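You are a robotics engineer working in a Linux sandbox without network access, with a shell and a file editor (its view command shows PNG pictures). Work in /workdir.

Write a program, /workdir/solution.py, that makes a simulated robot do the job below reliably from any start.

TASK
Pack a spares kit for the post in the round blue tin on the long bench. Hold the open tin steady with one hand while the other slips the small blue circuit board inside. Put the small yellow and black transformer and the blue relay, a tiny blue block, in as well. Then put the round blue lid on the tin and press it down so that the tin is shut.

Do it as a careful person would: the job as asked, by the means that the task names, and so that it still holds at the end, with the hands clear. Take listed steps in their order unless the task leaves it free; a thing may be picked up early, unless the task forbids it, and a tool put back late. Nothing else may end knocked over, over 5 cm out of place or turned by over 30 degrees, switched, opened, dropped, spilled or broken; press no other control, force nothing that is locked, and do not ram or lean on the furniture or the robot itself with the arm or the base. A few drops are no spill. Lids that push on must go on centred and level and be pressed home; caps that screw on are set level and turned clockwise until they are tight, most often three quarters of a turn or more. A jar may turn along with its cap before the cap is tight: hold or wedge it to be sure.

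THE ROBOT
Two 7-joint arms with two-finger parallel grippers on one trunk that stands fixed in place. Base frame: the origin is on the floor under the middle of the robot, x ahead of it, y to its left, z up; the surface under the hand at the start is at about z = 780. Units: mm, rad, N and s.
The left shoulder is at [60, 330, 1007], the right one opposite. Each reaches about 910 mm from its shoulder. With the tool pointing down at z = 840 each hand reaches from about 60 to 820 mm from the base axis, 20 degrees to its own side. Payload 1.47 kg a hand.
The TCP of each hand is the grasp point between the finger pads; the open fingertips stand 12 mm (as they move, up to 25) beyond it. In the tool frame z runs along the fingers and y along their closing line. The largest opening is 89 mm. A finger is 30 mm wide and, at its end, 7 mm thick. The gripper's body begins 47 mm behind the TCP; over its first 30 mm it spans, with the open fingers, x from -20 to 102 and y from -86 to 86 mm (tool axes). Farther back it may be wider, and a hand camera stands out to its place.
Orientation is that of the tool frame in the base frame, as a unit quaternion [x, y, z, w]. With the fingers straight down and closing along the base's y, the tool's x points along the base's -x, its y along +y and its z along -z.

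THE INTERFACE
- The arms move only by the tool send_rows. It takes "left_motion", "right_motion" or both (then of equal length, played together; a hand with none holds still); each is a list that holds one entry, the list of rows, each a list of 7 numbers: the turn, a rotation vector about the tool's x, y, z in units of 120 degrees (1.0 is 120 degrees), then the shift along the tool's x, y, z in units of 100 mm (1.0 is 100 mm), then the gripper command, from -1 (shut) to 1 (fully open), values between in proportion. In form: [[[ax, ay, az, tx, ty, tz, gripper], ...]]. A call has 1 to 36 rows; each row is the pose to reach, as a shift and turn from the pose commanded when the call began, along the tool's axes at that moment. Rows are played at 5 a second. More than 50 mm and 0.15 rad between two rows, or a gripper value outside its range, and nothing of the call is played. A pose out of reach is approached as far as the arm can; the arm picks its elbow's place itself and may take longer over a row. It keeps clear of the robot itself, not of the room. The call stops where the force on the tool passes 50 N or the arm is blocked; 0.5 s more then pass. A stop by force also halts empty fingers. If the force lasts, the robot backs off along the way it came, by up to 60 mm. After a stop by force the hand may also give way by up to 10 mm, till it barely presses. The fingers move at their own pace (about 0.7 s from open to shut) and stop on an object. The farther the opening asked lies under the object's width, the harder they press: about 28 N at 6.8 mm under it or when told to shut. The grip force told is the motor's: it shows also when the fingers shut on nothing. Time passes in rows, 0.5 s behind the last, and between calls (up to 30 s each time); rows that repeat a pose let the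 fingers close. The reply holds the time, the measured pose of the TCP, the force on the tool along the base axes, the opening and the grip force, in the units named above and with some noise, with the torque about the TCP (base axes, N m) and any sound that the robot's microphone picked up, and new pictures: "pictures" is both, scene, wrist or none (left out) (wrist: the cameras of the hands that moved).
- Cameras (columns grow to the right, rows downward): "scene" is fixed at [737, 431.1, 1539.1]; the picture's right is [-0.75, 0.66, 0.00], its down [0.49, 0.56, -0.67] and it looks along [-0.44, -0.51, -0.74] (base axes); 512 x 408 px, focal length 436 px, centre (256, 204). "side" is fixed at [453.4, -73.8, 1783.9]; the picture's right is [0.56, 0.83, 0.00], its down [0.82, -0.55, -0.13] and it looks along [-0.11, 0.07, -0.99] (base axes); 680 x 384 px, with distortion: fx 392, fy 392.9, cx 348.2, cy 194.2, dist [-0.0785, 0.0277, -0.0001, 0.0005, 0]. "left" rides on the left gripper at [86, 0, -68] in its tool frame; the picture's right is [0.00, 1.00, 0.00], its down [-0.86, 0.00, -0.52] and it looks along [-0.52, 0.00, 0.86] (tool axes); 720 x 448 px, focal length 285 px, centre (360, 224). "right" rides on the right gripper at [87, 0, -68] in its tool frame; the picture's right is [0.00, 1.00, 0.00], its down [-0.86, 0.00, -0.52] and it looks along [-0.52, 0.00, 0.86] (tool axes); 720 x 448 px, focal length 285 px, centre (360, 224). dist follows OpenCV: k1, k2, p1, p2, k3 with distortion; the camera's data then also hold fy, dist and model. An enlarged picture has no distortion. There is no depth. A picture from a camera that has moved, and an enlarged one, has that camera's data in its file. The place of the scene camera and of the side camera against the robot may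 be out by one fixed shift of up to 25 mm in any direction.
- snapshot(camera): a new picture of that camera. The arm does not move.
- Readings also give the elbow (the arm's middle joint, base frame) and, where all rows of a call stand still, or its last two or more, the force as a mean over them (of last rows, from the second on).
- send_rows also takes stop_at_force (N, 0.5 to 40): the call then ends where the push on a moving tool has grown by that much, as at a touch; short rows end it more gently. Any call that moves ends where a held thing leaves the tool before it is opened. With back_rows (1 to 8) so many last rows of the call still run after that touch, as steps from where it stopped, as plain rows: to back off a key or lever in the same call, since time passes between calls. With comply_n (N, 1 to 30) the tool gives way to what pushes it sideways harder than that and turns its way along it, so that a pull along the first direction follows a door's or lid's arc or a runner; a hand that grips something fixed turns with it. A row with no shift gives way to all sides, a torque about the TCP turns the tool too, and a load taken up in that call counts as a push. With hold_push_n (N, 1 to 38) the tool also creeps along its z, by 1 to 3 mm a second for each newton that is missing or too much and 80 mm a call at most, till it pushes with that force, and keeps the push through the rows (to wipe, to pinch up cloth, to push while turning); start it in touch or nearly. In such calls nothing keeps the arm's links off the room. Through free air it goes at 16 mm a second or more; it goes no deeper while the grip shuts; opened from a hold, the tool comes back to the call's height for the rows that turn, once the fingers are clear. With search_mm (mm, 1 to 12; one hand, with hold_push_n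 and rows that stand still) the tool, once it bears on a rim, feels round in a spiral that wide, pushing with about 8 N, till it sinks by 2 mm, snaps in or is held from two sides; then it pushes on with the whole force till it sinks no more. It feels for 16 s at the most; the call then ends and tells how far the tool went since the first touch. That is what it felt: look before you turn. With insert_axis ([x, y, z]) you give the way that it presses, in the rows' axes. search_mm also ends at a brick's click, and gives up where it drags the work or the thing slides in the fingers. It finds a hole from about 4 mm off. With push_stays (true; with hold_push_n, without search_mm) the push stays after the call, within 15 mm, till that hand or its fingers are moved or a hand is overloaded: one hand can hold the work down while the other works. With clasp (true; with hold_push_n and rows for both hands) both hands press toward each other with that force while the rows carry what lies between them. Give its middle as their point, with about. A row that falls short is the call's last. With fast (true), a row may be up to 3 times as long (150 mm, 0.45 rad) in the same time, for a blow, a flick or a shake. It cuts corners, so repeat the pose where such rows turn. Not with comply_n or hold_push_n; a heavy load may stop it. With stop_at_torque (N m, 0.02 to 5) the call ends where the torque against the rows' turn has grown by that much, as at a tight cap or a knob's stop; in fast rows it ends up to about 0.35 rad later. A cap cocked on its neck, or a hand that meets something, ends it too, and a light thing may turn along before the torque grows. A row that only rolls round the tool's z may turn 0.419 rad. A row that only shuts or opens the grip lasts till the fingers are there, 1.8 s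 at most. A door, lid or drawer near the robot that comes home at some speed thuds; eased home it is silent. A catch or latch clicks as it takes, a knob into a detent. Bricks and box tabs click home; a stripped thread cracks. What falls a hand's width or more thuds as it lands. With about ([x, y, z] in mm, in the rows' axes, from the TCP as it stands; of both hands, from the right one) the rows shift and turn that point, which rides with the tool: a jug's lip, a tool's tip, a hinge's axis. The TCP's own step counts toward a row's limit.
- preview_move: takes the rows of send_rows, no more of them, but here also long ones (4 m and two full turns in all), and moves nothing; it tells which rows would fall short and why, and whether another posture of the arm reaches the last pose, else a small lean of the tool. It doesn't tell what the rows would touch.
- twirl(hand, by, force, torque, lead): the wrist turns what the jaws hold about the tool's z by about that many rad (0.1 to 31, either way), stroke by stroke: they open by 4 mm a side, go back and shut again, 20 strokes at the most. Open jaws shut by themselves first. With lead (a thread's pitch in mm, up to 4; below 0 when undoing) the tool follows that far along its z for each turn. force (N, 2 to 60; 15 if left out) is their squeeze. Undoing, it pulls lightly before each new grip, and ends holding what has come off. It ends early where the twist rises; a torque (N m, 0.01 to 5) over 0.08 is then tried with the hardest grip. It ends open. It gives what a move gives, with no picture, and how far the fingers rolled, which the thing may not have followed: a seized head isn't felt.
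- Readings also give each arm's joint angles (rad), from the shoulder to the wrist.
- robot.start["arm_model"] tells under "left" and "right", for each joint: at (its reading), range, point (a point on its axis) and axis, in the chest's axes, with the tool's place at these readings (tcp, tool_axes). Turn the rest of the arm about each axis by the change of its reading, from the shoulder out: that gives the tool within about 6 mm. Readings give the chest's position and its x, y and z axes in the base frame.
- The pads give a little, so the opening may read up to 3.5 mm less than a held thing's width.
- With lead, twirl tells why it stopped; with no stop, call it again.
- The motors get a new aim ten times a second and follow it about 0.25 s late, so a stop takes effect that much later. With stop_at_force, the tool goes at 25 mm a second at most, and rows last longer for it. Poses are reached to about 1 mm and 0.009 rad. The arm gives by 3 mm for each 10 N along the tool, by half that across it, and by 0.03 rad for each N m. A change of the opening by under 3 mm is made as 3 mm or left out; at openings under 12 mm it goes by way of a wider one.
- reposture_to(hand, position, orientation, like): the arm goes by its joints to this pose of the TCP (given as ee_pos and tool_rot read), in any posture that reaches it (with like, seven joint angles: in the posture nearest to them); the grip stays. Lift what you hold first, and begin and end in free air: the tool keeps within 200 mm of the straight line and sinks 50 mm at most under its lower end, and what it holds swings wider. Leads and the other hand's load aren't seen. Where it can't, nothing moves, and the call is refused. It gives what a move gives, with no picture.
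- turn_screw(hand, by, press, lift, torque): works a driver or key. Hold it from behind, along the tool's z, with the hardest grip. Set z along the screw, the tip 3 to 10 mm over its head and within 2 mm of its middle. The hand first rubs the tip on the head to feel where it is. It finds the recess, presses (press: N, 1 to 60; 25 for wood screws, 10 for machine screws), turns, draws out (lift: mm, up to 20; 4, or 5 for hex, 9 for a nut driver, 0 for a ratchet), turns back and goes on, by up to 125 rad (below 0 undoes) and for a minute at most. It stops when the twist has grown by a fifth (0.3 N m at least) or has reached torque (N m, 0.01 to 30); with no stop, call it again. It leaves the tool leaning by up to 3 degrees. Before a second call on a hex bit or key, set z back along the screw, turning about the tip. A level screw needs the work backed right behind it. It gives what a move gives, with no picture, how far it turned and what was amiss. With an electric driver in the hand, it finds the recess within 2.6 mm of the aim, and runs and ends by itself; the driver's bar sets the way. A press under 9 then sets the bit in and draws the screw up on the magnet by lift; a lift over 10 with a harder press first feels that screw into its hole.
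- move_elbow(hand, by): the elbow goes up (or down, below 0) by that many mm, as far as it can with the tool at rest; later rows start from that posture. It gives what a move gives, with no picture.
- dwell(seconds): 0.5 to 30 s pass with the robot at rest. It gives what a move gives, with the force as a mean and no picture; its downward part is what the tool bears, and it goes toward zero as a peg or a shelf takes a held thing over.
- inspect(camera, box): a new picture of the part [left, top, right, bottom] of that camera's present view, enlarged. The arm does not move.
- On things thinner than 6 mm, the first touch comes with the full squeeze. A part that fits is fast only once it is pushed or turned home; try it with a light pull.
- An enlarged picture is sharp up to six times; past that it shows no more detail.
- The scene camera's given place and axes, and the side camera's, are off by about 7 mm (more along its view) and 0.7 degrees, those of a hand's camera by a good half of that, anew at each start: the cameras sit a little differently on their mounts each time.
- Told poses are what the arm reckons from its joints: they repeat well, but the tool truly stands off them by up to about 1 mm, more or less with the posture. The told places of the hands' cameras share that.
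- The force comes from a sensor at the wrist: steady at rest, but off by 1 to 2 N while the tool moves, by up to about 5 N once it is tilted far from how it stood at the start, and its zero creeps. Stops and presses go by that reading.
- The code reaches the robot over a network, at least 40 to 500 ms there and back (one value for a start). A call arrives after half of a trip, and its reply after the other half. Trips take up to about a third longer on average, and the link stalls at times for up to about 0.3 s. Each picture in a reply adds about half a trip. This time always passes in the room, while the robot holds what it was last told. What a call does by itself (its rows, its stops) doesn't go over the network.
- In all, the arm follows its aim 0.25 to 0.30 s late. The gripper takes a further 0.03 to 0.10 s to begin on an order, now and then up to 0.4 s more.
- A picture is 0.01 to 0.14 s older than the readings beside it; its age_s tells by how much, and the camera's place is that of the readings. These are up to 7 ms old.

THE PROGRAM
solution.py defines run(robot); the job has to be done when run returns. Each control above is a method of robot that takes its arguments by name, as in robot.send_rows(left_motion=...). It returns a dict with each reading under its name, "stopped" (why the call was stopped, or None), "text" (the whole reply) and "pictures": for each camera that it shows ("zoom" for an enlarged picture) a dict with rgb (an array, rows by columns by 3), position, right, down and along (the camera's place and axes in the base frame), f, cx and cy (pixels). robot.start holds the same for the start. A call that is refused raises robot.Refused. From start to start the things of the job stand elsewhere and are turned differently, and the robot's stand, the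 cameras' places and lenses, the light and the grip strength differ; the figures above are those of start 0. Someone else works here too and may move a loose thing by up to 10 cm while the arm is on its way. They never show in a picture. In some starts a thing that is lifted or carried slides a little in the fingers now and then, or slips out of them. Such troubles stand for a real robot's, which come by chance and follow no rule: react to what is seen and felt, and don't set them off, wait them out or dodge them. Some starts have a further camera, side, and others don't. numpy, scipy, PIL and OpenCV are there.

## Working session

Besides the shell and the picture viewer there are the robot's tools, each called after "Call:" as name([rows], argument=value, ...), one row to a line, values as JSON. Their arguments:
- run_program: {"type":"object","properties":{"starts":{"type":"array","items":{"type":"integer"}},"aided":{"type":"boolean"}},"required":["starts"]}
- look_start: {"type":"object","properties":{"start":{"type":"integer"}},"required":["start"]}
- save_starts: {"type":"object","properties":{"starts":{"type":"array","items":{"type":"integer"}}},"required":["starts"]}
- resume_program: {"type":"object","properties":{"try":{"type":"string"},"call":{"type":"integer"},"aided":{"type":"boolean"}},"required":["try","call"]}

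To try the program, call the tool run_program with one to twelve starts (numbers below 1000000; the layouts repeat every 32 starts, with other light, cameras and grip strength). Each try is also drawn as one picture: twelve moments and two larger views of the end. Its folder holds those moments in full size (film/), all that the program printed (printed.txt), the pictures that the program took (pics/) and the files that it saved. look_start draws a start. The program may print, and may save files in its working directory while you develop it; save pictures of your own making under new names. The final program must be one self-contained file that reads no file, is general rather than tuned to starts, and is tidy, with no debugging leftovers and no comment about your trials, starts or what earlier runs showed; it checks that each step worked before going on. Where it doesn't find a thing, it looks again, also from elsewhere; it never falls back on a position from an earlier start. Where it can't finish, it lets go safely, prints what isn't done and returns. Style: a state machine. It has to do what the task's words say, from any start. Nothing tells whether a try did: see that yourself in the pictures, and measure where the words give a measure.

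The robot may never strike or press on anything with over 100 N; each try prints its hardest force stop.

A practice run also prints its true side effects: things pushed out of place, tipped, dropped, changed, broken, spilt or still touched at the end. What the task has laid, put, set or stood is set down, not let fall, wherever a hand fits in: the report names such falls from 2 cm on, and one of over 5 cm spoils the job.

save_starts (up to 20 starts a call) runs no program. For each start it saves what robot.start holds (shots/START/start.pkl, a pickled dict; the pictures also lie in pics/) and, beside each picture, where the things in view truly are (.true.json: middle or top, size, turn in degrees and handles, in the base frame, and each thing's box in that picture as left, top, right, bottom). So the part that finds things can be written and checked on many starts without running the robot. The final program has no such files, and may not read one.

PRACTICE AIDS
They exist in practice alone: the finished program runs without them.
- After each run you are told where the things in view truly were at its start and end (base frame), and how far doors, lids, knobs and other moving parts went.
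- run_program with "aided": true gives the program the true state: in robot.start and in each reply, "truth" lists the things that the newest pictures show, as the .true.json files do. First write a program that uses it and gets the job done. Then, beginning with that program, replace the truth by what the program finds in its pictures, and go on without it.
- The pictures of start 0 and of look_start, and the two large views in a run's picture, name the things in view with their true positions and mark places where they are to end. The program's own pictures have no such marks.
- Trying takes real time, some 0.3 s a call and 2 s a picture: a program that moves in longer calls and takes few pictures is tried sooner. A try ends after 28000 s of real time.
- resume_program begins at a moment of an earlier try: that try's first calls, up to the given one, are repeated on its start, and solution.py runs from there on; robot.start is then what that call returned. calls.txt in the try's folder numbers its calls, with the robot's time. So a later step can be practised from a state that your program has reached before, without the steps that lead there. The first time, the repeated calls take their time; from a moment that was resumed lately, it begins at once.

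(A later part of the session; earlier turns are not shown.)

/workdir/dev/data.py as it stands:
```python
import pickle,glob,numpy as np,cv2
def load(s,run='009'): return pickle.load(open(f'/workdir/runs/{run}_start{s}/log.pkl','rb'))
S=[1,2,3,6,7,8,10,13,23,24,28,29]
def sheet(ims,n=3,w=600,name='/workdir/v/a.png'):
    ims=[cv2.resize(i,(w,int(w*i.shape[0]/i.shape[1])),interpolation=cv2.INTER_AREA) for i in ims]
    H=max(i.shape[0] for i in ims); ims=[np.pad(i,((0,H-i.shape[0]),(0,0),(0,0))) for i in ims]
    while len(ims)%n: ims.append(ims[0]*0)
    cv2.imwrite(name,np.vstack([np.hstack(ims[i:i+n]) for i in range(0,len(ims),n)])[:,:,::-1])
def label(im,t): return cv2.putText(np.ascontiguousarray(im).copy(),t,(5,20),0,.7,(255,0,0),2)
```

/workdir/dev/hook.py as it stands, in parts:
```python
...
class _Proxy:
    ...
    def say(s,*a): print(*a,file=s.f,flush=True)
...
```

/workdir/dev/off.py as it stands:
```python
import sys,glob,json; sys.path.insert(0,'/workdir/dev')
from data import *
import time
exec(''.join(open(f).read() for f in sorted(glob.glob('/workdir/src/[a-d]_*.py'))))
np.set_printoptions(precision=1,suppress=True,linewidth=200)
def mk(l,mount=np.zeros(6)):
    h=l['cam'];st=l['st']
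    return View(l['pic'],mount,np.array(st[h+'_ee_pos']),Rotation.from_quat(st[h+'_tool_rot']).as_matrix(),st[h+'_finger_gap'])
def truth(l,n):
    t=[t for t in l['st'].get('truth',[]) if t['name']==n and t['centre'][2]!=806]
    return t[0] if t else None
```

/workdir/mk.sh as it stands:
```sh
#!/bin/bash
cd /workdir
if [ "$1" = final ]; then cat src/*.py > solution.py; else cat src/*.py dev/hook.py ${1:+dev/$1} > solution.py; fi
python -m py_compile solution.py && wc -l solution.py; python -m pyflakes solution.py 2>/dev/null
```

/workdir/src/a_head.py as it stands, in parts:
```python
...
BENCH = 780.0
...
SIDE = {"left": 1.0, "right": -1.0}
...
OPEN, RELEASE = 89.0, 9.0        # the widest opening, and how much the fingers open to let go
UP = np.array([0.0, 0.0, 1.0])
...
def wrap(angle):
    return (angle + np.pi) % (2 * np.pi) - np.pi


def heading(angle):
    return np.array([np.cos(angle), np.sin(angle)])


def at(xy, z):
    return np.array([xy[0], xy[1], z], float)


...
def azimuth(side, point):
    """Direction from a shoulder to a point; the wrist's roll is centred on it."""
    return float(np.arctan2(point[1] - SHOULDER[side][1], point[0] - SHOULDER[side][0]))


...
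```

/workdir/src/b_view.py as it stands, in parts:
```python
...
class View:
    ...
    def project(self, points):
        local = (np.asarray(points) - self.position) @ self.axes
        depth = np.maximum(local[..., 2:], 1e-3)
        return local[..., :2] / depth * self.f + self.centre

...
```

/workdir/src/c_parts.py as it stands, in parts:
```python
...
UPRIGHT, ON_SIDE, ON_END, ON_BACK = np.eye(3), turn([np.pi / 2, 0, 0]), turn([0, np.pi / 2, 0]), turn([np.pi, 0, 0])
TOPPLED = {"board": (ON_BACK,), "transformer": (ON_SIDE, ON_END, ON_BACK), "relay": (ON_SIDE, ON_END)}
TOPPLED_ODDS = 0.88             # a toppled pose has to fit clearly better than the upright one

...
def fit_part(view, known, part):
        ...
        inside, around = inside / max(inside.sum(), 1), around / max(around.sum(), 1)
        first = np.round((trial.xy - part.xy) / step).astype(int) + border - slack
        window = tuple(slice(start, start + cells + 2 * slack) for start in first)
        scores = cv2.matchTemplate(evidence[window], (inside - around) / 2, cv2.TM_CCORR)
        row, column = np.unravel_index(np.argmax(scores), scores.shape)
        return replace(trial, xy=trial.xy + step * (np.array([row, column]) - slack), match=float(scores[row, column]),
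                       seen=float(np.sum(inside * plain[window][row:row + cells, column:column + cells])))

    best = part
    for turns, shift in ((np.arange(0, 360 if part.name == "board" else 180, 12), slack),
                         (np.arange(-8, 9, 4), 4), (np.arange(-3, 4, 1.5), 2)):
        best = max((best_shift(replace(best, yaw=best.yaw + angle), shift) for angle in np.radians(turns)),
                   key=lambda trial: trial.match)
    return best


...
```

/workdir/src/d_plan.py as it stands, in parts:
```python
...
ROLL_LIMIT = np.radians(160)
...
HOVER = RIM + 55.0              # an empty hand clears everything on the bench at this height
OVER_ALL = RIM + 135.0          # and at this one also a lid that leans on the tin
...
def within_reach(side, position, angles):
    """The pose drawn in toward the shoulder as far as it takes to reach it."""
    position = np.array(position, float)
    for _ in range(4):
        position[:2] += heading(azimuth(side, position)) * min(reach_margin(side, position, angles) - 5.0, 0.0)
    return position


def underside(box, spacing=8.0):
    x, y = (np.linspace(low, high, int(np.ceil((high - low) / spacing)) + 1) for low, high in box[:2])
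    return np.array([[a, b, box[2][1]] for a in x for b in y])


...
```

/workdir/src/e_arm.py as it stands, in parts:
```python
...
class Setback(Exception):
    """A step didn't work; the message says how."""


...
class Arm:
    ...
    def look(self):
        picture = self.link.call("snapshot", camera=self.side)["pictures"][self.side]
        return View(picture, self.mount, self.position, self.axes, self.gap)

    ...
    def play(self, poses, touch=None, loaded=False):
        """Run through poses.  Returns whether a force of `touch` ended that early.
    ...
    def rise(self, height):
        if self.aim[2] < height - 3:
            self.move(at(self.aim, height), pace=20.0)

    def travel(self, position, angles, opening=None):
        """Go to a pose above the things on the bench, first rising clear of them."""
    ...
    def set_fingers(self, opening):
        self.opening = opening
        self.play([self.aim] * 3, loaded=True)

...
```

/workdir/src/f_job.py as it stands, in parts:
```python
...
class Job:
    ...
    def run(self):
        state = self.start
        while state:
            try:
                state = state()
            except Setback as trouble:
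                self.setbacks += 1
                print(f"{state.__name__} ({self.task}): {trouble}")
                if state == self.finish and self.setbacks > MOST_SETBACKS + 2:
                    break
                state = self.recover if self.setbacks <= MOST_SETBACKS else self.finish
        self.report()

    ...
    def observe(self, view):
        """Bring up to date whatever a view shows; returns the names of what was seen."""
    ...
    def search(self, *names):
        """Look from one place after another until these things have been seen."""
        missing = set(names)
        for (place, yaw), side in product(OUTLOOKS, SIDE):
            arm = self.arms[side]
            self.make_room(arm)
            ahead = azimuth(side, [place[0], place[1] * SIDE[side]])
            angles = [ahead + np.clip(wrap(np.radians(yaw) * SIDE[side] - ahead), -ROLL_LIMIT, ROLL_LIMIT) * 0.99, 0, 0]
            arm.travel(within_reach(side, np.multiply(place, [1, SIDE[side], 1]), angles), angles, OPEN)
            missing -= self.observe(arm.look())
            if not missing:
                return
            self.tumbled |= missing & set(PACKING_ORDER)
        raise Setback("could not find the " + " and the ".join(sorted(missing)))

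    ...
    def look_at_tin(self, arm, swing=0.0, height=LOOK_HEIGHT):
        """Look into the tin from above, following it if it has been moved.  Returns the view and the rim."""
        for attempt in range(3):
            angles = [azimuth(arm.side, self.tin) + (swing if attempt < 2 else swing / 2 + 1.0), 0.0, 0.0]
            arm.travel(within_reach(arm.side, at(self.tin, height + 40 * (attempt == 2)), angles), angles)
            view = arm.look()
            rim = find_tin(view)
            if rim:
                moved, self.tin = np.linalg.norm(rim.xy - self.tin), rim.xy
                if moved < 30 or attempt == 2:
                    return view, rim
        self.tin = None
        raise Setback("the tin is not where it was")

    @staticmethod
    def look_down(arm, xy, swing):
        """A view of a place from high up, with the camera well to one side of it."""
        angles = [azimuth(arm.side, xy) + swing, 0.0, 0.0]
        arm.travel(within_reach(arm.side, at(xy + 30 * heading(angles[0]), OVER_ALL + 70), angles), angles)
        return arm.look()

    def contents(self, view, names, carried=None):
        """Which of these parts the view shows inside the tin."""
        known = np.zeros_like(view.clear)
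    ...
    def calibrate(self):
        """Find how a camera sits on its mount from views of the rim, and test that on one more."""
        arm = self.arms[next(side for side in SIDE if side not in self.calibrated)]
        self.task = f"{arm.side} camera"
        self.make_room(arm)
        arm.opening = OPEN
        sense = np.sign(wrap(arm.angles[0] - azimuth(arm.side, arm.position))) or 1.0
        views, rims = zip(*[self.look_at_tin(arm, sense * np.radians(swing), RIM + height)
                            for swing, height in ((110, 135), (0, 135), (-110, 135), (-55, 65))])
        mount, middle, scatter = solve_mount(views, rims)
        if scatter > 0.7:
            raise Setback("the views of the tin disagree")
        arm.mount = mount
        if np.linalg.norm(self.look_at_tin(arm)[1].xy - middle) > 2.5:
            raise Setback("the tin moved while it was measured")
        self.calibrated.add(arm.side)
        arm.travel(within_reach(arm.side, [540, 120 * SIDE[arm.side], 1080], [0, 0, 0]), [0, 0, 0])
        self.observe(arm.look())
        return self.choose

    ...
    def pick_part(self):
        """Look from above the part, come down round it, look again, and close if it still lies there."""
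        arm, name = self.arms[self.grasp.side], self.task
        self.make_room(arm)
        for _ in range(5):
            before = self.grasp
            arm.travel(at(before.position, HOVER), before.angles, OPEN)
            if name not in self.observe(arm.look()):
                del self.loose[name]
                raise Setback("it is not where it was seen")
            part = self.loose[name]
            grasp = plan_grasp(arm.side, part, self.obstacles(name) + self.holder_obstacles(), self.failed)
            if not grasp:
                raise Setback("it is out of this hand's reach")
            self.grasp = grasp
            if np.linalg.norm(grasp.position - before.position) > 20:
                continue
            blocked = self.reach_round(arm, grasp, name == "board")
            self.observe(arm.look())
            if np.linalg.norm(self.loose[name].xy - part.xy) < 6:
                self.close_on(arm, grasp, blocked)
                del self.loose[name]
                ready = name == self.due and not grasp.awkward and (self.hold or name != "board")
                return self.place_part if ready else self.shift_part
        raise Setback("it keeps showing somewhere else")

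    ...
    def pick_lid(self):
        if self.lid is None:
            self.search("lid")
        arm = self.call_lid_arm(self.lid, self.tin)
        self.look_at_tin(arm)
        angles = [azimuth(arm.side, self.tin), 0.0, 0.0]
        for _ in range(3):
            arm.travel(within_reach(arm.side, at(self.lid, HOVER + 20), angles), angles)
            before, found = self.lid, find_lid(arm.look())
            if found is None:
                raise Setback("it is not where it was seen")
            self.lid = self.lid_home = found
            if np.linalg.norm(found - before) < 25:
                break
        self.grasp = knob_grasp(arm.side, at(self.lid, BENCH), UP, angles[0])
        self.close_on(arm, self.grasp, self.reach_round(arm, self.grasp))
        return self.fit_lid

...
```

View /workdir/v/a.png

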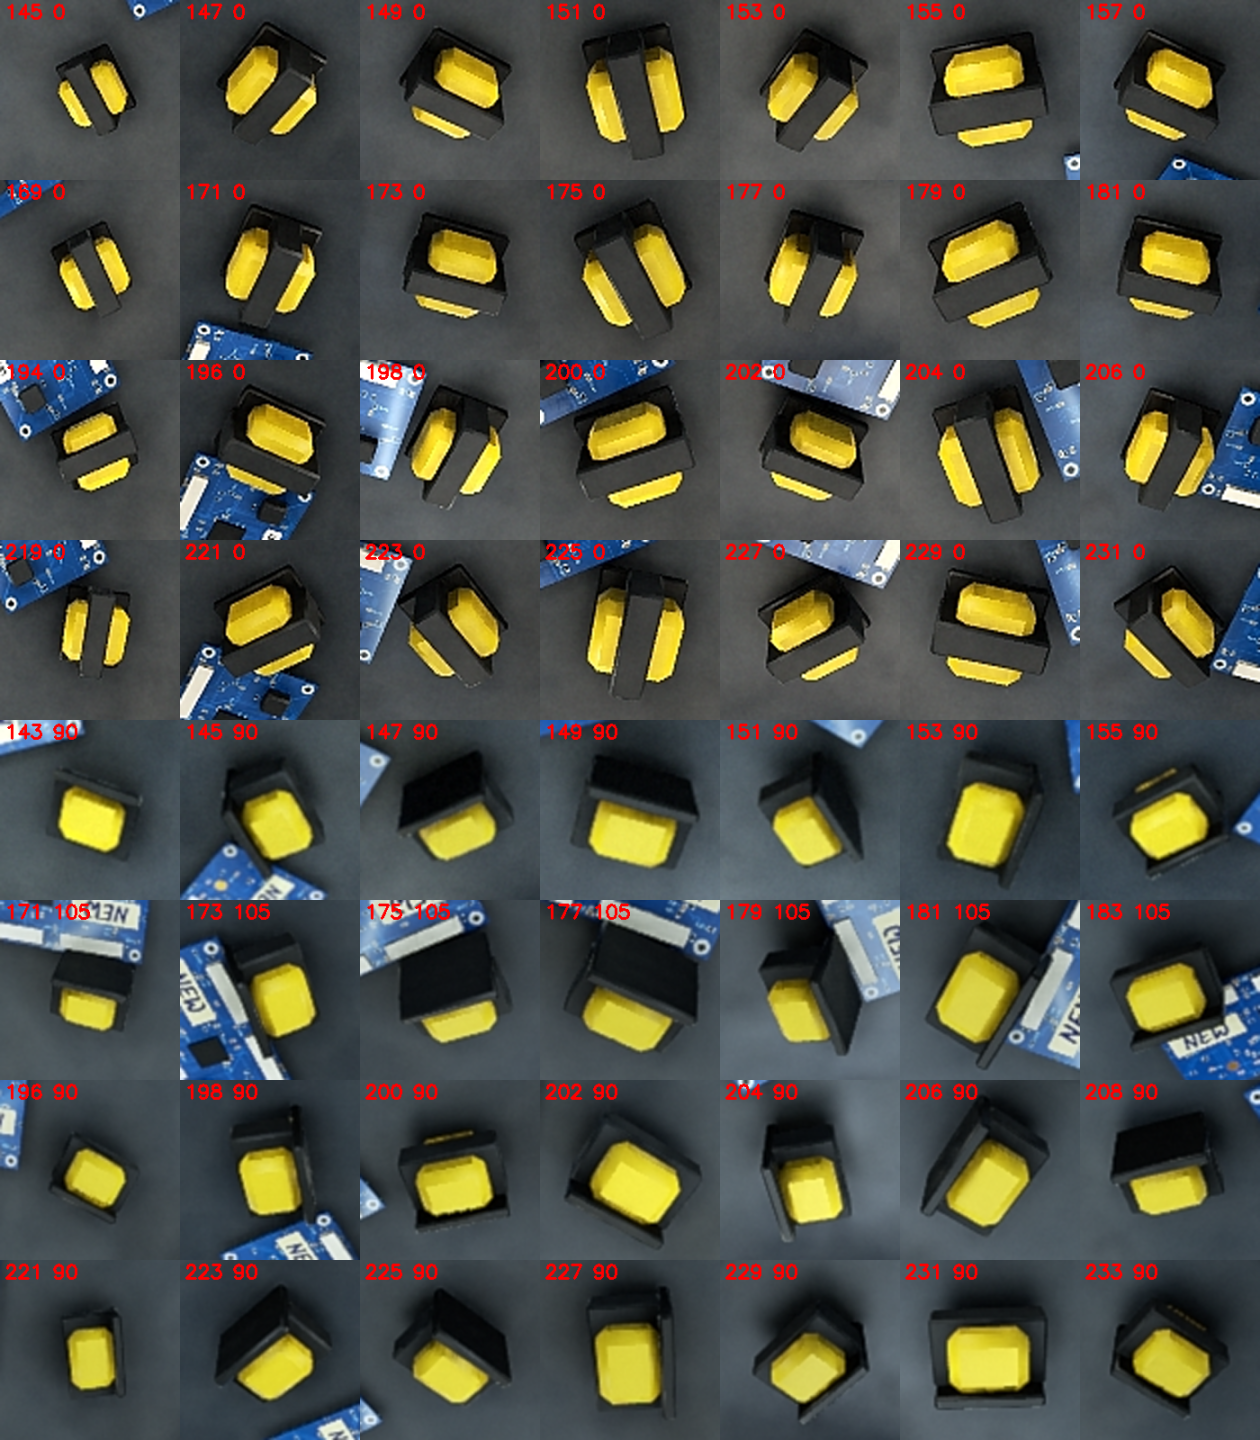

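```bash
cd /workdir && python - <<'E'
def sub(f,a,b):
    s=open(f).read(); assert s.count(a)==1,(f,a,s.count(a)); open(f,'w').write(s.replace(a,b))
f='src/c_parts.py'
sub(f,'''    best = part
    for turns, shift in ((np.arange(0, 360 if part.name == "board" else 180, 12), slack),''','''    best, two_fold = part, part.name != "board" and part.rest is UPRIGHT
    for turns, shift in ((np.arange(0, 180 if two_fold else 360, 12), slack),''')
sub(f,'TOPPLED_ODDS = 0.88 ','TOPPLED_ODDS = 0.95 ')
E
cd dev; python t11.py 021 transformer 9 | cut -c1-110; python t11.py 021 relay 1 9
```

```text
9 143 r 90 797.0 ['0.43/3/-1', '0.81/5/1', '0.50/2/-1', '0.44/9/-2']
9 145 r 90 797.0 ['0.60/15/41', '0.74/1/5', '0.63/14/-8', '0.48/15/16']
9 147 r 90 797.0 ['0.68/21/-10', '0.81/2/0', '0.47/18/-15', '0.56/26/0']
9 149 r 90 797.0 ['0.65/18/2', '0.84/3/-0', '0.54/15/-3', '0.53/19/-0']
9 151 r 90 797.0 ['0.60/21/24', '0.82/2/1', '0.64/17/30', '0.54/22/12']
9 153 r 90 797.0 ['0.50/14/-39', '0.76/4/-4', '0.54/18/-4', '0.43/11/0']
9 155 r 90 797.0 ['0.60/16/-24', '0.77/1/-3', '0.58/12/1', '0.57/16/-2']
9 171 l 105 800.0 ['0.63/20/-2', '0.75/6/0', '0.50/19/4', '0.50/21/0']
9 173 l 105 800.0 ['0.55/14/38', '0.78/7/2', '0.67/14/-1', '0.50/17/30']
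9 175 l 105 800.0 ['0.50/27/-14', '0.62/7/-10', '0.35/22/-24', '0.75/36/-2']
9 177 l 105 800.0 ['0.61/23/6', '0.69/7/12', '0.45/21/4', '0.51/26/2']
9 179 l 105 800.0 ['0.59/23/18', '0.71/6/9', '0.65/20/-34', '0.56/27/20']
9 181 l 105 800.0 ['0.48/12/-38', '0.79/6/0', '0.54/18/0', '0.48/10/-4']
9 183 l 105 800.0 ['0.60/19/-7', '0.75/2/12', '0.61/14/-14', '0.57/13/2']
9 196 l 90 797.0 ['0.44/16/0', '0.76/2/3', '0.48/4/0', '0.45/9/2']
9 198 l 90 797.0 ['0.57/15/38', '0.81/2/6', '0.68/11/-22', '0.52/18/34']
9 200 l 90 797.0 ['0.64/17/-8', '0.80/3/2', '0.60/13/0', '0.57/17/0']
9 202 l 90 797.0 ['0.52/15/28', '0.79/3/0', '0.51/17/-18', '0.52/12/-2']
9 204 l 90 797.0 ['0.56/18/38', '0.74/2/2', '0.73/15/1', '0.53/22/32']
9 206 l 90 797.0 ['0.52/14/-26', '0.83/2/0', '0.52/16/17', '0.54/13/0']
9 208 l 90 797.0 ['0.68/20/-5', '0.82/2/-2', '0.46/14/-2', '0.57/24/-2']
9 221 l 90 797.0 ['0.41/4/-2', '0.72/2/5', '0.39/2/4', '0.37/7/6']
9 223 l 90 797.0 ['0.67/18/-12', '0.84/0/-0', '0.58/16/-12', '0.55/20/4']
9 225 l 90 797.0 ['0.68/20/8', '0.81/1/2', '0.54/17/22', '0.54/23/4']
9 227 l 90 797.0 ['0.46/15/38', '0.76/1/3', '0.54/16/-2', '0.43/10/6']
9 229 l 90 797.0 ['0.62/17/-33', '0.77/3/-2', '0.61/13/-29', '0.54/17/-2']
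9 231 l 90 797.0 ['0.54/16/2', '0.79/1/-0', '0.55/12/2', '0.52/11/-0']
9 233 l 90 797.0 ['0.61/15/28', '0.79/2/-0', '0.63/12/6', '0.54/15/-8']
1 44 r 90 788.0 ['0.69/3/14', '0.82/2/2', '0.65/9/2']
1 46 r 90 788.0 ['0.69/1/-13', '0.82/3/-4', '0.82/2/-8']
1 48 r 90 788.0 ['0.90/3/0', '0.85/3/2', '0.60/5/29']
1 50 r 90 788.0 ['0.78/4/5', '0.87/3/0', '0.65/4/4']
1 52 r 90 788.0 ['0.69/4/14', '0.83/2/0', '0.82/7/-1']
1 54 r 90 788.0 ['0.78/4/-3', '0.85/3/0', '0.63/8/-2']
1 56 r 90 788.0 ['0.79/2/4', '0.75/2/4', '0.53/8/-9']
1 68 r 90 788.0 ['0.76/2/-7', '0.84/2/-2', '0.64/6/2']
1 70 r 90 788.0 ['0.86/3/-3', '0.87/4/-0', '0.66/5/6']
1 72 r 90 788.0 ['0.78/4/10', '0.86/2/1', '0.76/7/5']
1 74 r 90 788.0 ['0.70/3/-14', '0.84/2/-3', '0.69/8/-4']
1 76 r 90 788.0 ['0.84/3/-3', '0.86/3/-2', '0.63/7/6']
1 78 r 90 788.0 ['0.79/3/-0', '0.84/4/-0', '0.65/7/-0']
1 80 r 90 788.0 ['0.78/3/10', '0.84/4/2', '0.70/2/5']
1 93 r 90 788.0 ['0.71/2/-7', '0.79/2/0', '0.63/6/-2']
1 95 r 90 788.0 ['0.82/4/5', '0.87/3/-1', '0.71/7/1']
1 97 r 90 788.0 ['0.85/3/-4', '0.88/2/-1', '0.66/6/1']
1 99 r 90 788.0 ['0.82/3/1', '0.86/3/1', '0.65/4/-0']
1 101 r 90 788.0 ['0.83/1/6', '0.86/3/1', '0.72/4/4']
1 103 r 90 788.0 ['0.68/3/-16', '0.79/3/-4', '0.68/3/-5']
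1 105 r 90 788.0 ['0.83/2/-4', '0.85/4/-1', '0.62/3/1']
1 118 r 180 790.0 ['0.87/4/-0', '0.82/3/1', '0.65/1/0']
1 120 r 180 790.0 ['0.89/3/0', '0.84/5/-0', '0.66/4/-8']
1 122 r 180 790.0 ['0.87/4/-0', '0.77/7/2', '0.76/2/-8']
1 124 r 180 790.0 ['0.91/3/0', '0.85/4/2', '0.62/6/6']
1 126 r 180 790.0 ['0.92/3/-2', '0.84/2/2', '0.61/5/-6']
1 128 r 180 790.0 ['0.86/3/2', '0.80/1/-3', '0.72/7/4']
1 130 r 180 790.0 ['0.89/3/-5', '0.79/1/0', '0.72/6/-12']
9 44 r 180 790.0 ['0.82/4/-2', '0.80/6/2', '0.78/4/-4']
9 46 r 180 790.0 ['0.89/3/-2', '0.79/1/0', '0.73/6/-10']
9 48 r 180 790.0 ['0.89/5/0', '0.85/7/-2', '0.66/5/-12']
9 50 r 180 790.0 ['0.86/5/0', '0.79/6/-6', '0.81/4/2']
9 52 r 180 790.0 ['0.88/4/-2', '0.77/7/4', '0.78/2/-8']
9 54 r 180 790.0 ['0.88/4/-2', '0.84/5/-2', '0.64/7/0']
9 56 r 180 790.0 ['0.85/3/-2', '0.82/5/0', '0.60/2/-10']
9 68 r 180 790.0 ['0.88/3/2', '0.83/3/2', '0.66/1/2']
9 70 r 180 790.0 ['0.87/3/2', '0.81/5/0', '0.71/3/7']
9 72 r 180 790.0 ['0.88/3/0', '0.80/6/0', '0.70/1/-2']
9 74 r 180 790.0 ['0.91/2/0', '0.83/2/3', '0.60/5/0']
9 76 r 180 790.0 ['0.91/2/0', '0.80/3/0', '0.67/4/-2']
9 78 r 180 790.0 ['0.82/1/-6', '0.79/1/-2', '0.70/3/-6']
9 80 r 180 790.0 ['0.86/1/-2', '0.81/2/-2', '0.62/4/-3']
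9 92 r 109 794.0 ['0.68/3/-18', '0.72/4/10', '0.74/2/10']
9 94 r 109 794.0 ['0.69/5/11', '0.65/8/18', '0.65/4/2']
9 96 r 109 794.0 ['0.79/7/5', '0.79/9/8', '0.76/3/-6']
9 98 r 109 794.0 ['0.62/7/-9', '0.67/5/2', '0.77/2/-3']
9 100 r 109 794.0 ['0.79/8/-4', '0.79/9/-6', '0.76/3/2']
9 102 r 109 794.0 ['0.69/4/-17', '0.68/5/2', '0.61/5/-44']
9 104 r 109 794.0 ['0.66/5/-9', '0.63/8/-17', '0.63/4/3']
9 117 r 90 788.0 ['0.73/0/-18', '0.78/1/-6', '0.79/6/-10']
9 119 r 90 788.0 ['0.80/1/-6', '0.83/3/1', '0.70/4/-0']
9 121 r 90 788.0 ['-', '-', '-']
9 123 r 90 788.0 ['0.68/2/-15', '0.85/1/-0', '0.75/2/0']
9 125 r 90 788.0 ['0.44/2/-2', '0.42/2/2', '0.32/2/6']
9 128 r 90 788.0 ['0.87/2/-0', '0.83/3/1', '0.62/6/-6']
9 131 r 90 788.0 ['0.83/2/5', '0.85/4/1', '0.65/3/1']
```

View /workdir/v/a.png

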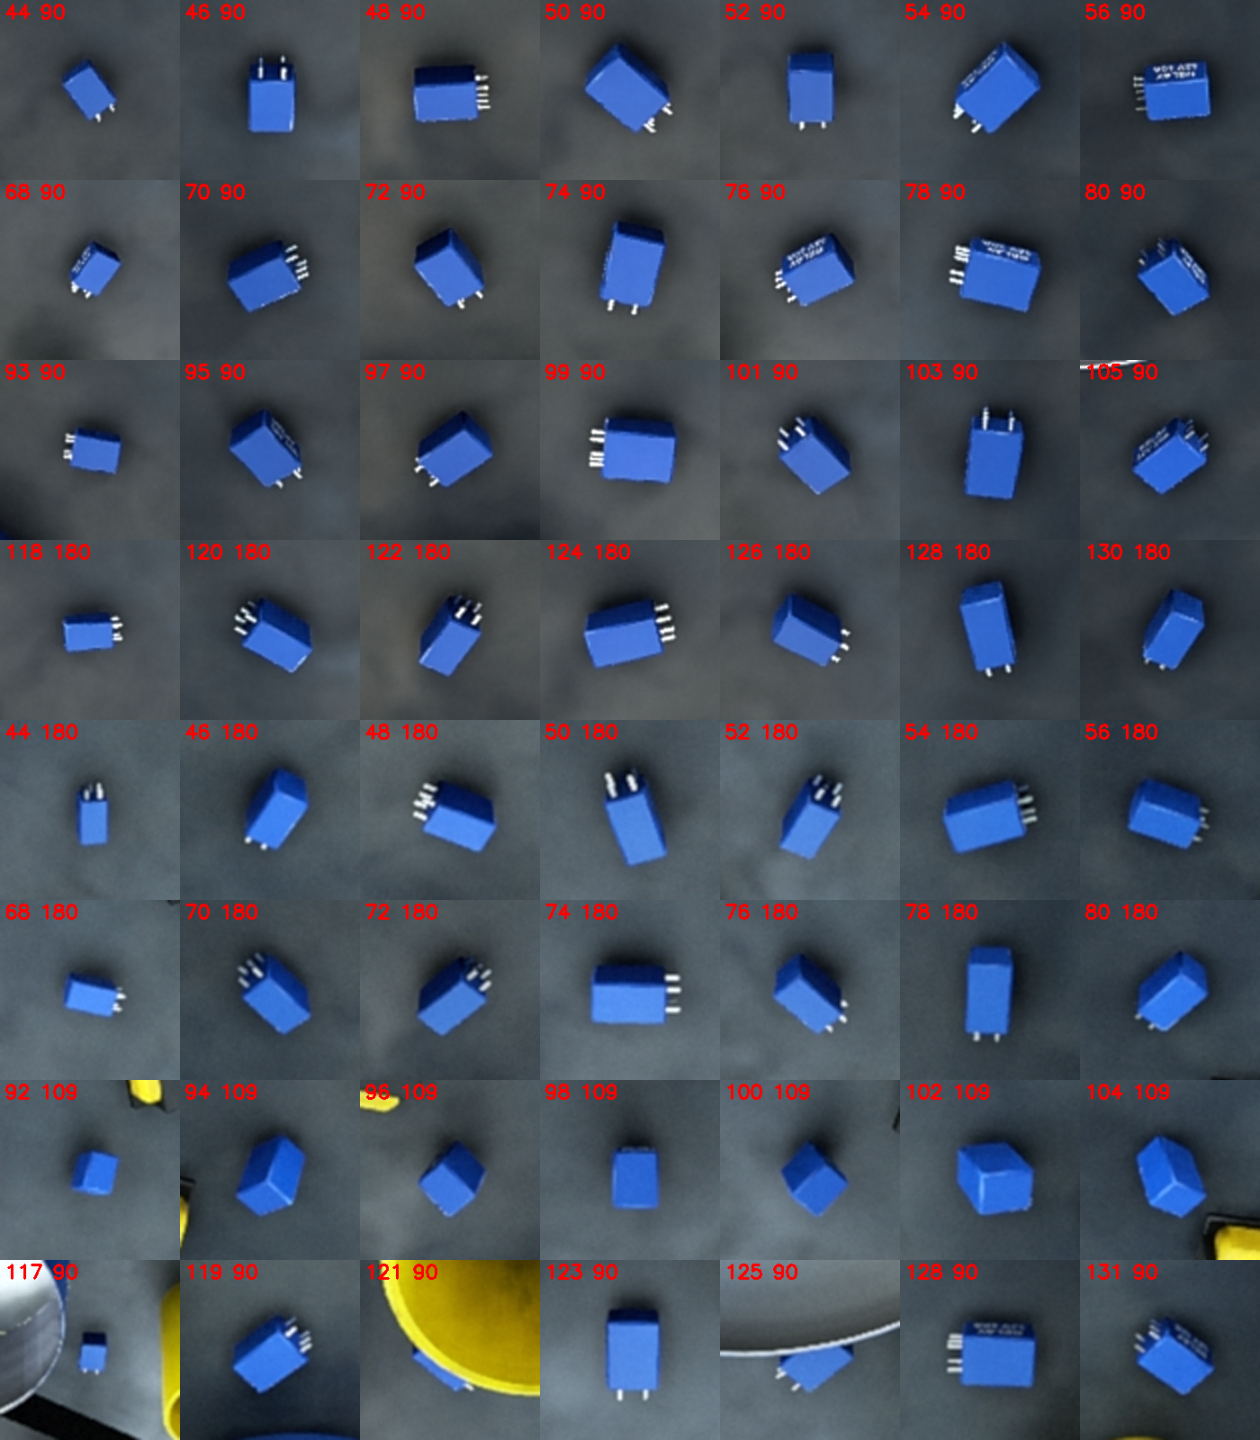

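```bash
cd /workdir && python - <<'E'
def sub(f,a,b):
    s=open(f).read(); assert s.count(a)==1,(f,a,s.count(a)); open(f,'w').write(s.replace(a,b))
f='src/f_job.py'
sub(f,'''            arm.travel(at(before.position, HOVER), before.angles, OPEN)
            if name not in self.observe(arm.look()):
                del self.loose[name]''','''            if not self.sight(arm, name):
                del self.loose[name]''')
sub(f,'''    @staticmethod
    def reach_round(''','''    def sight(self, arm, name):
        """Look for a part from above its grasp; a toppled one may show its colour only from a flank."""
        part = self.loose[name]
        poses = [(at(self.grasp.position, HOVER), self.grasp.angles)]
        for flank in () if part.rest is UPRIGHT else (part.yaw + np.pi / 2, part.yaw - np.pi / 2):
            poses.append(viewpoint(arm.side, at(part.xy + 70 * heading(flank), HOVER), flank))
        for pose in poses:
            arm.travel(*pose, OPEN)
            if name in self.observe(arm.look()):
                return True
        return False

    @staticmethod
    def reach_round(''')
sub(f,'''            ahead = azimuth(side, [place[0], place[1] * SIDE[side]])
            angles = [ahead + np.clip(wrap(np.radians(yaw) * SIDE[side] - ahead), -ROLL_LIMIT, ROLL_LIMIT) * 0.99, 0, 0]
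            arm.travel(within_reach(side, np.multiply(place, [1, SIDE[side], 1]), angles), angles, OPEN)
''','''            arm.travel(*viewpoint(side, np.multiply(place, [1, SIDE[side], 1]), np.radians(yaw) * SIDE[side]), OPEN)
''')
sub(f,'''        raise Setback("could not find the " + " and the ".join(sorted(missing)))''','''        raise Setback("could not find the " + " and the ".join(sorted(missing)), cost=MOST_SETBACKS / 3)''')
sub(f,'self.setbacks += 1','self.setbacks += trouble.cost')
sub(f,'''                if state == self.finish and self.setbacks > MOST_SETBACKS + 2:
                    break
''','''                if state == self.finish and self.setbacks > 1.5 * MOST_SETBACKS:
                    break
''')
sub(f,'''            angles = [azimuth(arm.side, self.tin) + (swing if attempt < 2 else swing / 2 + 1.0), 0.0, 0.0]
            arm.travel(within_reach(arm.side, at(self.tin, height + 40 * (attempt == 2)), angles), angles)
''','''            yaw = azimuth(arm.side, self.tin) + (swing if attempt < 2 else swing / 2 + 1.0)
            arm.travel(*viewpoint(arm.side, at(self.tin, height + 40 * (attempt == 2)), yaw))
''')
sub(f,'''        angles = [azimuth(arm.side, xy) + swing, 0.0, 0.0]
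        arm.travel(within_reach(arm.side, at(xy + 30 * heading(angles[0]), OVER_ALL + 70), angles), angles)
''','''        yaw = azimuth(arm.side, xy) + swing
        arm.travel(*viewpoint(arm.side, at(xy + 30 * heading(yaw), OVER_ALL + 70), yaw))
''')
sub(f,'arm.travel(within_reach(arm.side, [540, 120 * SIDE[arm.side], 1080], [0, 0, 0]), [0, 0, 0])','arm.travel(*viewpoint(arm.side, [540, 120 * SIDE[arm.side], 1080], 0.0))')
sub(f,'''        angles = [azimuth(arm.side, self.tin), 0.0, 0.0]
        for _ in range(3):
            arm.travel(within_reach(arm.side, at(self.lid, HOVER + 20), angles), angles)''','''        yaw = azimuth(arm.side, self.tin)
        for _ in range(3):
            arm.travel(*viewpoint(arm.side, at(self.lid, HOVER + 20), yaw))''')
sub(f,'at(self.lid, BENCH), UP, angles[0])','at(self.lid, BENCH), UP, yaw)')
sub('src/d_plan.py','''def underside(''','''def viewpoint(side, position, yaw):
    """The upright pose nearest to this one that the arm can take, as position and angles."""
    ahead = azimuth(side, position)
    angles = np.array([ahead + np.clip(wrap(yaw - ahead), -0.98 * ROLL_LIMIT, 0.98 * ROLL_LIMIT), 0.0, 0.0])
    return within_reach(side, position, angles), angles


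def underside(''')
sub('src/e_arm.py','''    """A step didn't work; the message says how."""
''','''    """A step didn't work; the message says how, and the cost how much patience that uses up."""

    def __init__(self, message, cost=1.0):
        super().__init__(message)
        self.cost = cost
''')
E
cat > dev/k3.py <<'E'

# experiment: let each part fall a few times on its way to the tin, to exercise the recovery
MOST_SETBACKS=20
def EXTRA(job,p):
    rng=np.random.default_rng(int(abs(job.arms['left'].position[0]*10))+SEED)
    left={'board':3,'transformer':2,'relay':2}
    place=job.place_part
    def place_part():
        if not left[job.task]: return place()
        left[job.task]-=1
        arm=job.arms[job.grasp.side]; arm.rise(arm.safe_height)
        way=arm.position[:2]-job.tin; far=np.linalg.norm(way); way/=far
        d=min(far,rng.uniform(85,135) if rng.random()<.7 else rng.uniform(135,220))
        arm.travel(at(job.tin+d*way,arm.safe_height),job.grasp.angles)
        p.say('== DROP',d); arm.opening=OPEN; h=arm.held; arm.held=None; arm.play([arm.aim]*3); arm.set_fingers(0); arm.held=h
        raise Setback('test drop',0.01)
    job.place_part=place_part
SEED=0
E
./mk.sh k3.py
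```

```text
1495 solution.py
```

Call:
run_program(starts=[0,2,20,21,22,25], aided=true)

```text
start 0: the program ran to its end; ended at 2229 s after 1024 calls; force stops 0; side effects: none; picture: runs/022_start0/film.png
truly, at the start (base frame, mm): timing board middle [650.0, 22.0, 786.0], turned 148.0 degrees; biscuit tin middle [357.0, -101.0, 822.0], turned 85.0 degrees; transformer middle [542.0, 3.0, 795.0], turned -137.0 degrees; relay middle [531.0, -249.0, 790.0], turned -113.0 degrees; yellow pot middle [400.0, -340.0, 830.0], turned 180.0 degrees; lid middle [400.0, 150.0, 797.0], turned 180.0 degrees
truly, at the end (base frame, mm): timing board middle [474.0, -26.0, 784.0], turned 142.0 degrees; biscuit tin middle [380.0, -175.0, 822.0], turned 87.0 degrees; transformer middle [542.0, 3.0, 795.0], turned -137.0 degrees; relay middle [531.0, -249.0, 790.0], turned -113.0 degrees; yellow pot middle [400.0, -340.0, 830.0], turned 180.0 degrees; lid middle [400.0, 150.0, 797.0], turned 180.0 degrees; power board middle [540.0, -630.0, 813.0], turned -87.0 degrees
hold_tin (board): the tin's wall is not between the fingers
place_part (board): test drop
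pick_part (board): it is not where it was seen
pick_part (board): it is not where it was seen
pick_part (board): it is not where it was seen
pick_part (board): it is not where it was seen
pick_part (board): it is not where it was seen
pick_part (board): it is not where it was seen
pick_part (board): it is not where it was seen
pick_part (board): it is not where it was seen
pick_part (board): it is not where it was seen
pick_part (board): it is not where it was seen
pick_part (board): it is not where it was seen
pick_part (board): it is not where it was seen
pick_part (board): it is not where it was seen
pick_part (board): it is not where it was seen
pick_part (board): it is not where it was seen
pick_part (board): it is not where it was seen
pick_part (board): it is not where it was seen
pick_part (board): it is not where it was seen
pick_part (board): it is not where it was seen
Not done: the board is not in the tin; the transformer is not in the tin; the relay is not in the tin; the tin is not shut.

start 2: the program ran to its end; ended at 2296 s after 974 calls; force stops 0; side effects: biscuit tin was pushed out of place; picture: runs/022_start2/film.png
truly, at the start (base frame, mm): timing board middle [623.0, -138.0, 786.0], turned 19.0 degrees; biscuit tin middle [413.0, -146.0, 822.0], turned 5.0 degrees; transformer middle [644.0, 76.0, 795.0], turned -68.0 degrees; relay middle [588.0, -28.0, 790.0], turned -41.0 degrees; yellow pot middle [400.0, -340.0, 830.0], turned 180.0 degrees; lid middle [400.0, 150.0, 797.0], turned 180.0 degrees
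truly, at the end (base frame, mm): timing board middle [579.0, -76.0, 784.0], turned 178.0 degrees; biscuit tin middle [424.0, -50.0, 822.0], turned 21.0 degrees; transformer middle [644.0, 76.0, 795.0], turned -68.0 degrees; relay middle [595.0, -22.0, 790.0], turned -39.0 degrees; yellow pot middle [400.0, -340.0, 830.0], turned 180.0 degrees; lid middle [400.0, 150.0, 797.0], turned 180.0 degrees; power board middle [540.0, -630.0, 813.0], turned -87.0 degrees
calibrate (left camera): the views of the tin disagree
place_part (board): test drop
pick_part (board): it is not where it was seen
pick_part (board): it is not where it was seen
pick_part (board): it is not where it was seen
pick_part (board): it is not where it was seen
pick_part (board): it is not where it was seen
pick_part (board): it is not where it was seen
pick_part (board): it is not where it was seen
pick_part (board): it is not where it was seen
pick_part (board): it is not where it was seen
pick_part (board): it is not where it was seen
pick_part (board): it is not where it was seen
pick_part (board): it is not where it was seen
pick_part (board): it is not where it was seen
pick_part (board): it is not where it was seen
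pick_part (board): it is not where it was seen
pick_part (board): it is not where it was seen
pick_part (board): it is not where it was seen
pick_part (board): it is not where it was seen
pick_part (board): it is not where it was seen
Not done: the board is not in the tin; the transformer is not in the tin; the relay is not in the tin; the tin is not shut.

start 20: the program ran to its end; ended at 2258 s after 1045 calls; force stops 0; side effects: biscuit tin is still touched; picture: runs/022_start20/film.png
truly, at the start (base frame, mm): timing board middle [602.0, -42.0, 786.0], turned 122.0 degrees; biscuit tin middle [361.0, -48.0, 822.0], turned -66.0 degrees; transformer middle [649.0, 163.0, 795.0], turned 75.0 degrees; relay middle [644.0, -155.0, 790.0], turned 59.0 degrees; yellow pot middle [400.0, -240.0, 830.0], turned 180.0 degrees; lid middle [400.0, 250.0, 797.0], turned 180.0 degrees
truly, at the end (base frame, mm): timing board middle [549.0, -16.0, 784.0], turned 69.0 degrees; biscuit tin middle [356.0, -19.0, 822.0], turned -53.0 degrees; transformer middle [649.0, 163.0, 795.0], turned 75.0 degrees; relay middle [644.0, -155.0, 790.0], turned 59.0 degrees; lid middle [400.0, 250.0, 797.0], turned 180.0 degrees; yellow pot middle [400.0, -240.0, 830.0], turned 180.0 degrees; timing board middle [430.0, -710.0, 806.0], turned -85.0 degrees; power board middle [540.0, -530.0, 813.0], turned -87.0 degrees
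place_part (board): test drop
place_part (board): it slipped out of the fingers
place_part (board): test drop
pick_part (board): it is not where it was seen
pick_part (board): it is not where it was seen
pick_part (board): it is not where it was seen
pick_part (board): it is not where it was seen
pick_part (board): it is not where it was seen
pick_part (board): it is not where it was seen
pick_part (board): it is not where it was seen
pick_part (board): it is not where it was seen
pick_part (board): it is not where it was seen
pick_part (board): it is not where it was seen
pick_part (board): it is not where it was seen
pick_part (board): it is not where it was seen
pick_part (board): it is not where it was seen
pick_part (board): it is not where it was seen
pick_part (board): it is not where it was seen
pick_part (board): it is not where it was seen
pick_part (board): it is not where it was seen
pick_part (board): the right arm fell short
recover (board): the right arm fell short
finish (board): the right arm fell short
finish (board): the right arm fell short
finish (board): the right arm fell short
finish (board): the right arm fell short
finish (board): the right arm fell short
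finish (board): the right arm fell short
finish (board): the right arm fell short
finish (board): the right arm fell short
finish (board): the right arm fell short
finish (board): the right arm fell short
Not done: the board is not in the tin; the transformer is not in the tin; the relay is not in the tin; the tin is not shut.

start 21: the program ran to its end; ended at 2341 s after 1052 calls; force stops 0; side effects: none; picture: runs/022_start21/film.png
truly, at the start (base frame, mm): timing board middle [604.0, -45.0, 786.0], turned 137.0 degrees; biscuit tin middle [386.0, -5.0, 822.0], turned -153.0 degrees; transformer middle [543.0, 165.0, 795.0], turned -105.0 degrees; relay middle [615.0, -172.0, 790.0], turned 77.0 degrees; lid middle [400.0, 250.0, 797.0], turned 180.0 degrees; yellow pot middle [400.0, -240.0, 830.0], turned 180.0 degrees
truly, at the end (base frame, mm): timing board middle [542.0, 28.0, 784.0], turned 93.0 degrees; biscuit tin middle [387.0, 48.0, 822.0], turned -150.0 degrees; transformer middle [543.0, 165.0, 795.0], turned -105.0 degrees; relay middle [615.0, -172.0, 790.0], turned 77.0 degrees; lid middle [400.0, 250.0, 797.0], turned 180.0 degrees; yellow pot middle [400.0, -240.0, 830.0], turned 180.0 degrees; power board middle [540.0, -530.0, 813.0], turned -87.0 degrees; timing board middle [430.0, -710.0, 806.0], turned -85.0 degrees
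place_part (board): test drop
pick_part (board): it is not where it was seen
pick_part (board): it is not where it was seen
pick_part (board): it is not where it was seen
pick_part (board): it is not where it was seen
pick_part (board): it is not where it was seen
pick_part (board): it is not where it was seen
pick_part (board): it is not where it was seen
pick_part (board): it is not where it was seen
pick_part (board): it is not where it was seen
pick_part (board): it is not where it was seen
pick_part (board): it is not where it was seen
pick_part (board): it is not where it was seen
pick_part (board): it is not where it was seen
pick_part (board): it is not where it was seen
pick_part (board): it is not where it was seen
pick_part (board): it is not where it was seen
pick_part (board): it is not where it was seen
pick_part (board): it is not where it was seen
pick_part (board): it is not where it was seen
pick_part (board): it is not where it was seen
Not done: the board is not in the tin; the transformer is not in the tin; the relay is not in the tin; the tin is not shut.

start 22: the program ran to its end; ended at 2270 s after 909 calls; force stops 0; side effects: none; picture: runs/022_start22/film.png
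truly, at the start (base frame, mm): timing board middle [592.0, 32.0, 786.0], turned -66.0 degrees; biscuit tin middle [302.0, -96.0, 822.0], turned 69.0 degrees; transformer middle [589.0, 142.0, 795.0], turned -41.0 degrees; relay middle [480.0, -71.0, 790.0], turned 123.0 degrees; lid middle [350.0, 200.0, 797.0], turned 180.0 degrees; yellow pot middle [350.0, -290.0, 830.0], turned 180.0 degrees
truly, at the end (base frame, mm): timing board middle [471.0, -91.0, 790.0], turned -30.0 degrees; biscuit tin middle [309.0, -71.0, 822.0], turned 71.0 degrees; transformer middle [589.0, 142.0, 795.0], turned -41.0 degrees; relay middle [492.0, -62.0, 790.0], turned 147.0 degrees; lid middle [350.0, 200.0, 797.0], turned 180.0 degrees; yellow pot middle [350.0, -290.0, 830.0], turned 180.0 degrees; power board middle [490.0, -580.0, 813.0], turned -87.0 degrees; timing board middle [380.0, -760.0, 806.0], turned -85.0 degrees
place_part (board): test drop
pick_part (board): it is not where it was seen
pick_part (board): it is not where it was seen
pick_part (board): it is not where it was seen
pick_part (board): it is not where it was seen
pick_part (board): it is not where it was seen
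pick_part (board): it is not where it was seen
pick_part (board): it is not where it was seen
pick_part (board): it is not where it was seen
pick_part (board): it is not where it was seen
pick_part (board): it is not where it was seen
pick_part (board): it is not where it was seen
pick_part (board): it is not where it was seen
pick_part (board): it is not where it was seen
pick_part (board): it is not where it was seen
pick_part (board): it is not where it was seen
pick_part (board): it is not where it was seen
pick_part (board): it is not where it was seen
pick_part (board): it is not where it was seen
pick_part (board): it is not where it was seen
pick_part (board): it is not where it was seen
Not done: the board is not in the tin; the transformer is not in the tin; the relay is not in the tin; the tin is not shut.

start 25: the program ran to its end; ended at 2674 s after 1085 calls; force stops 0; side effects: none; picture: runs/022_start25/film.png
truly, at the start (base frame, mm): timing board middle [600.0, -24.0, 786.0], turned 57.0 degrees; biscuit tin middle [356.0, -68.0, 822.0], turned 56.0 degrees; transformer middle [603.0, 143.0, 795.0], turned 96.0 degrees; relay middle [564.0, -201.0, 790.0], turned 128.0 degrees; yellow pot middle [400.0, -290.0, 830.0], turned 180.0 degrees; lid middle [400.0, 200.0, 797.0], turned 180.0 degrees
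truly, at the end (base frame, mm): timing board middle [534.0, 35.0, 784.0], turned 151.0 degrees; biscuit tin middle [360.0, -47.0, 822.0], turned 48.0 degrees; transformer middle [603.0, 143.0, 795.0], turned 96.0 degrees; relay middle [564.0, -201.0, 790.0], turned 128.0 degrees; lid middle [400.0, 200.0, 797.0], turned 180.0 degrees; yellow pot middle [400.0, -290.0, 830.0], turned 180.0 degrees; power board middle [540.0, -580.0, 813.0], turned -87.0 degrees; timing board middle [430.0, -760.0, 806.0], turned -85.0 degrees
pick_part (board): it is out of this hand's reach
place_part (board): test drop
place_part (board): test drop
place_part (board): test drop
pick_part (board): it is not where it was seen
pick_part (board): it is not where it was seen
pick_part (board): it is not where it was seen
pick_part (board): it is not where it was seen
pick_part (board): it is not where it was seen
pick_part (board): it is not where it was seen
pick_part (board): it is not where it was seen
pick_part (board): it is not where it was seen
pick_part (board): it is not where it was seen
pick_part (board): it is not where it was seen
pick_part (board): it is not where it was seen
pick_part (board): it is not where it was seen
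pick_part (board): it is not where it was seen
pick_part (board): it is not where it was seen
pick_part (board): it is not where it was seen
pick_part (board): it is not where it was seen
pick_part (board): it is not where it was seen
pick_part (board): it is not where it was seen
pick_part (board): it is not where it was seen
Not done: the board is not in the tin; the transformer is not in the tin; the relay is not in the tin; the tin is not shut.
```

```bash
cd /workdir && cat > dev/t12.py <<'E'
from off import *
run=sys.argv[1]; ims=[]
for s in map(int,sys.argv[2:]):
  k=0
  for l in load(s,run):
    t=truth(l,'timing board')
    if not t or t['tilt']<5 or l['tag'] not in('pick_part','choose'): continue
    v=mk(l,l['mount']); px=v.project(np.array(t['centre']))
    if not(60<px[0]<660 and 60<px[1]<388): continue
    R=100; x,y=px.astype(int); crop=lambda a:cv2.resize(np.pad(a,((R,R),(R,R),(0,0)))[y:y+2*R,x:x+2*R],(300,300),interpolation=cv2.INTER_CUBIC)
    print(s,l['n'],l['tag'],t['tilt'],t['centre'],t['foot_top_z'])
    ims.append(label(crop(l['pic']['rgb']),f"{s} {l['n']} {t['tilt']}")); k+=1
    if k==4: break
sheet(ims,4,300)
E
cd dev; python t12.py 022 0 2 20 21 22 25
```

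```text
0 89 choose 177 [474.0, -26.0, 784.0] [775.0, 793.0]
0 94 choose 177 [474.0, -26.0, 784.0] [775.0, 793.0]
0 99 choose 177 [474.0, -26.0, 784.0] [775.0, 793.0]
0 103 choose 177 [474.0, -26.0, 784.0] [775.0, 793.0]
2 92 choose 83 [502.0, -55.0, 830.0] [780.0, 881.0]
2 97 choose 83 [502.0, -55.0, 830.0] [780.0, 881.0]
2 102 choose 83 [502.0, -55.0, 830.0] [780.0, 881.0]
2 105 choose 83 [502.0, -55.0, 830.0] [780.0, 881.0]
20 186 choose 177 [549.0, -16.0, 784.0] [775.0, 793.0]
20 191 choose 177 [549.0, -16.0, 784.0] [775.0, 793.0]
20 195 choose 177 [549.0, -16.0, 784.0] [775.0, 793.0]
20 235 choose 177 [549.0, -16.0, 784.0] [775.0, 793.0]
21 77 choose 71 [493.0, 20.0, 810.0] [780.0, 840.0]
21 82 choose 71 [493.0, 20.0, 810.0] [780.0, 840.0]
21 88 choose 71 [493.0, 20.0, 810.0] [780.0, 840.0]
21 130 choose 71 [493.0, 20.0, 810.0] [780.0, 841.0]
22 75 choose 162 [471.0, -91.0, 790.0] [775.0, 805.0]
22 80 choose 162 [471.0, -91.0, 790.0] [775.0, 805.0]
22 84 choose 162 [471.0, -91.0, 790.0] [775.0, 805.0]
22 118 choose 162 [471.0, -91.0, 790.0] [775.0, 805.0]
25 203 choose 177 [534.0, 35.0, 784.0] [775.0, 793.0]
25 208 choose 177 [534.0, 35.0, 784.0] [775.0, 793.0]
25 213 choose 177 [534.0, 35.0, 784.0] [775.0, 793.0]
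25 216 choose 177 [534.0, 35.0, 784.0] [775.0, 793.0]
```

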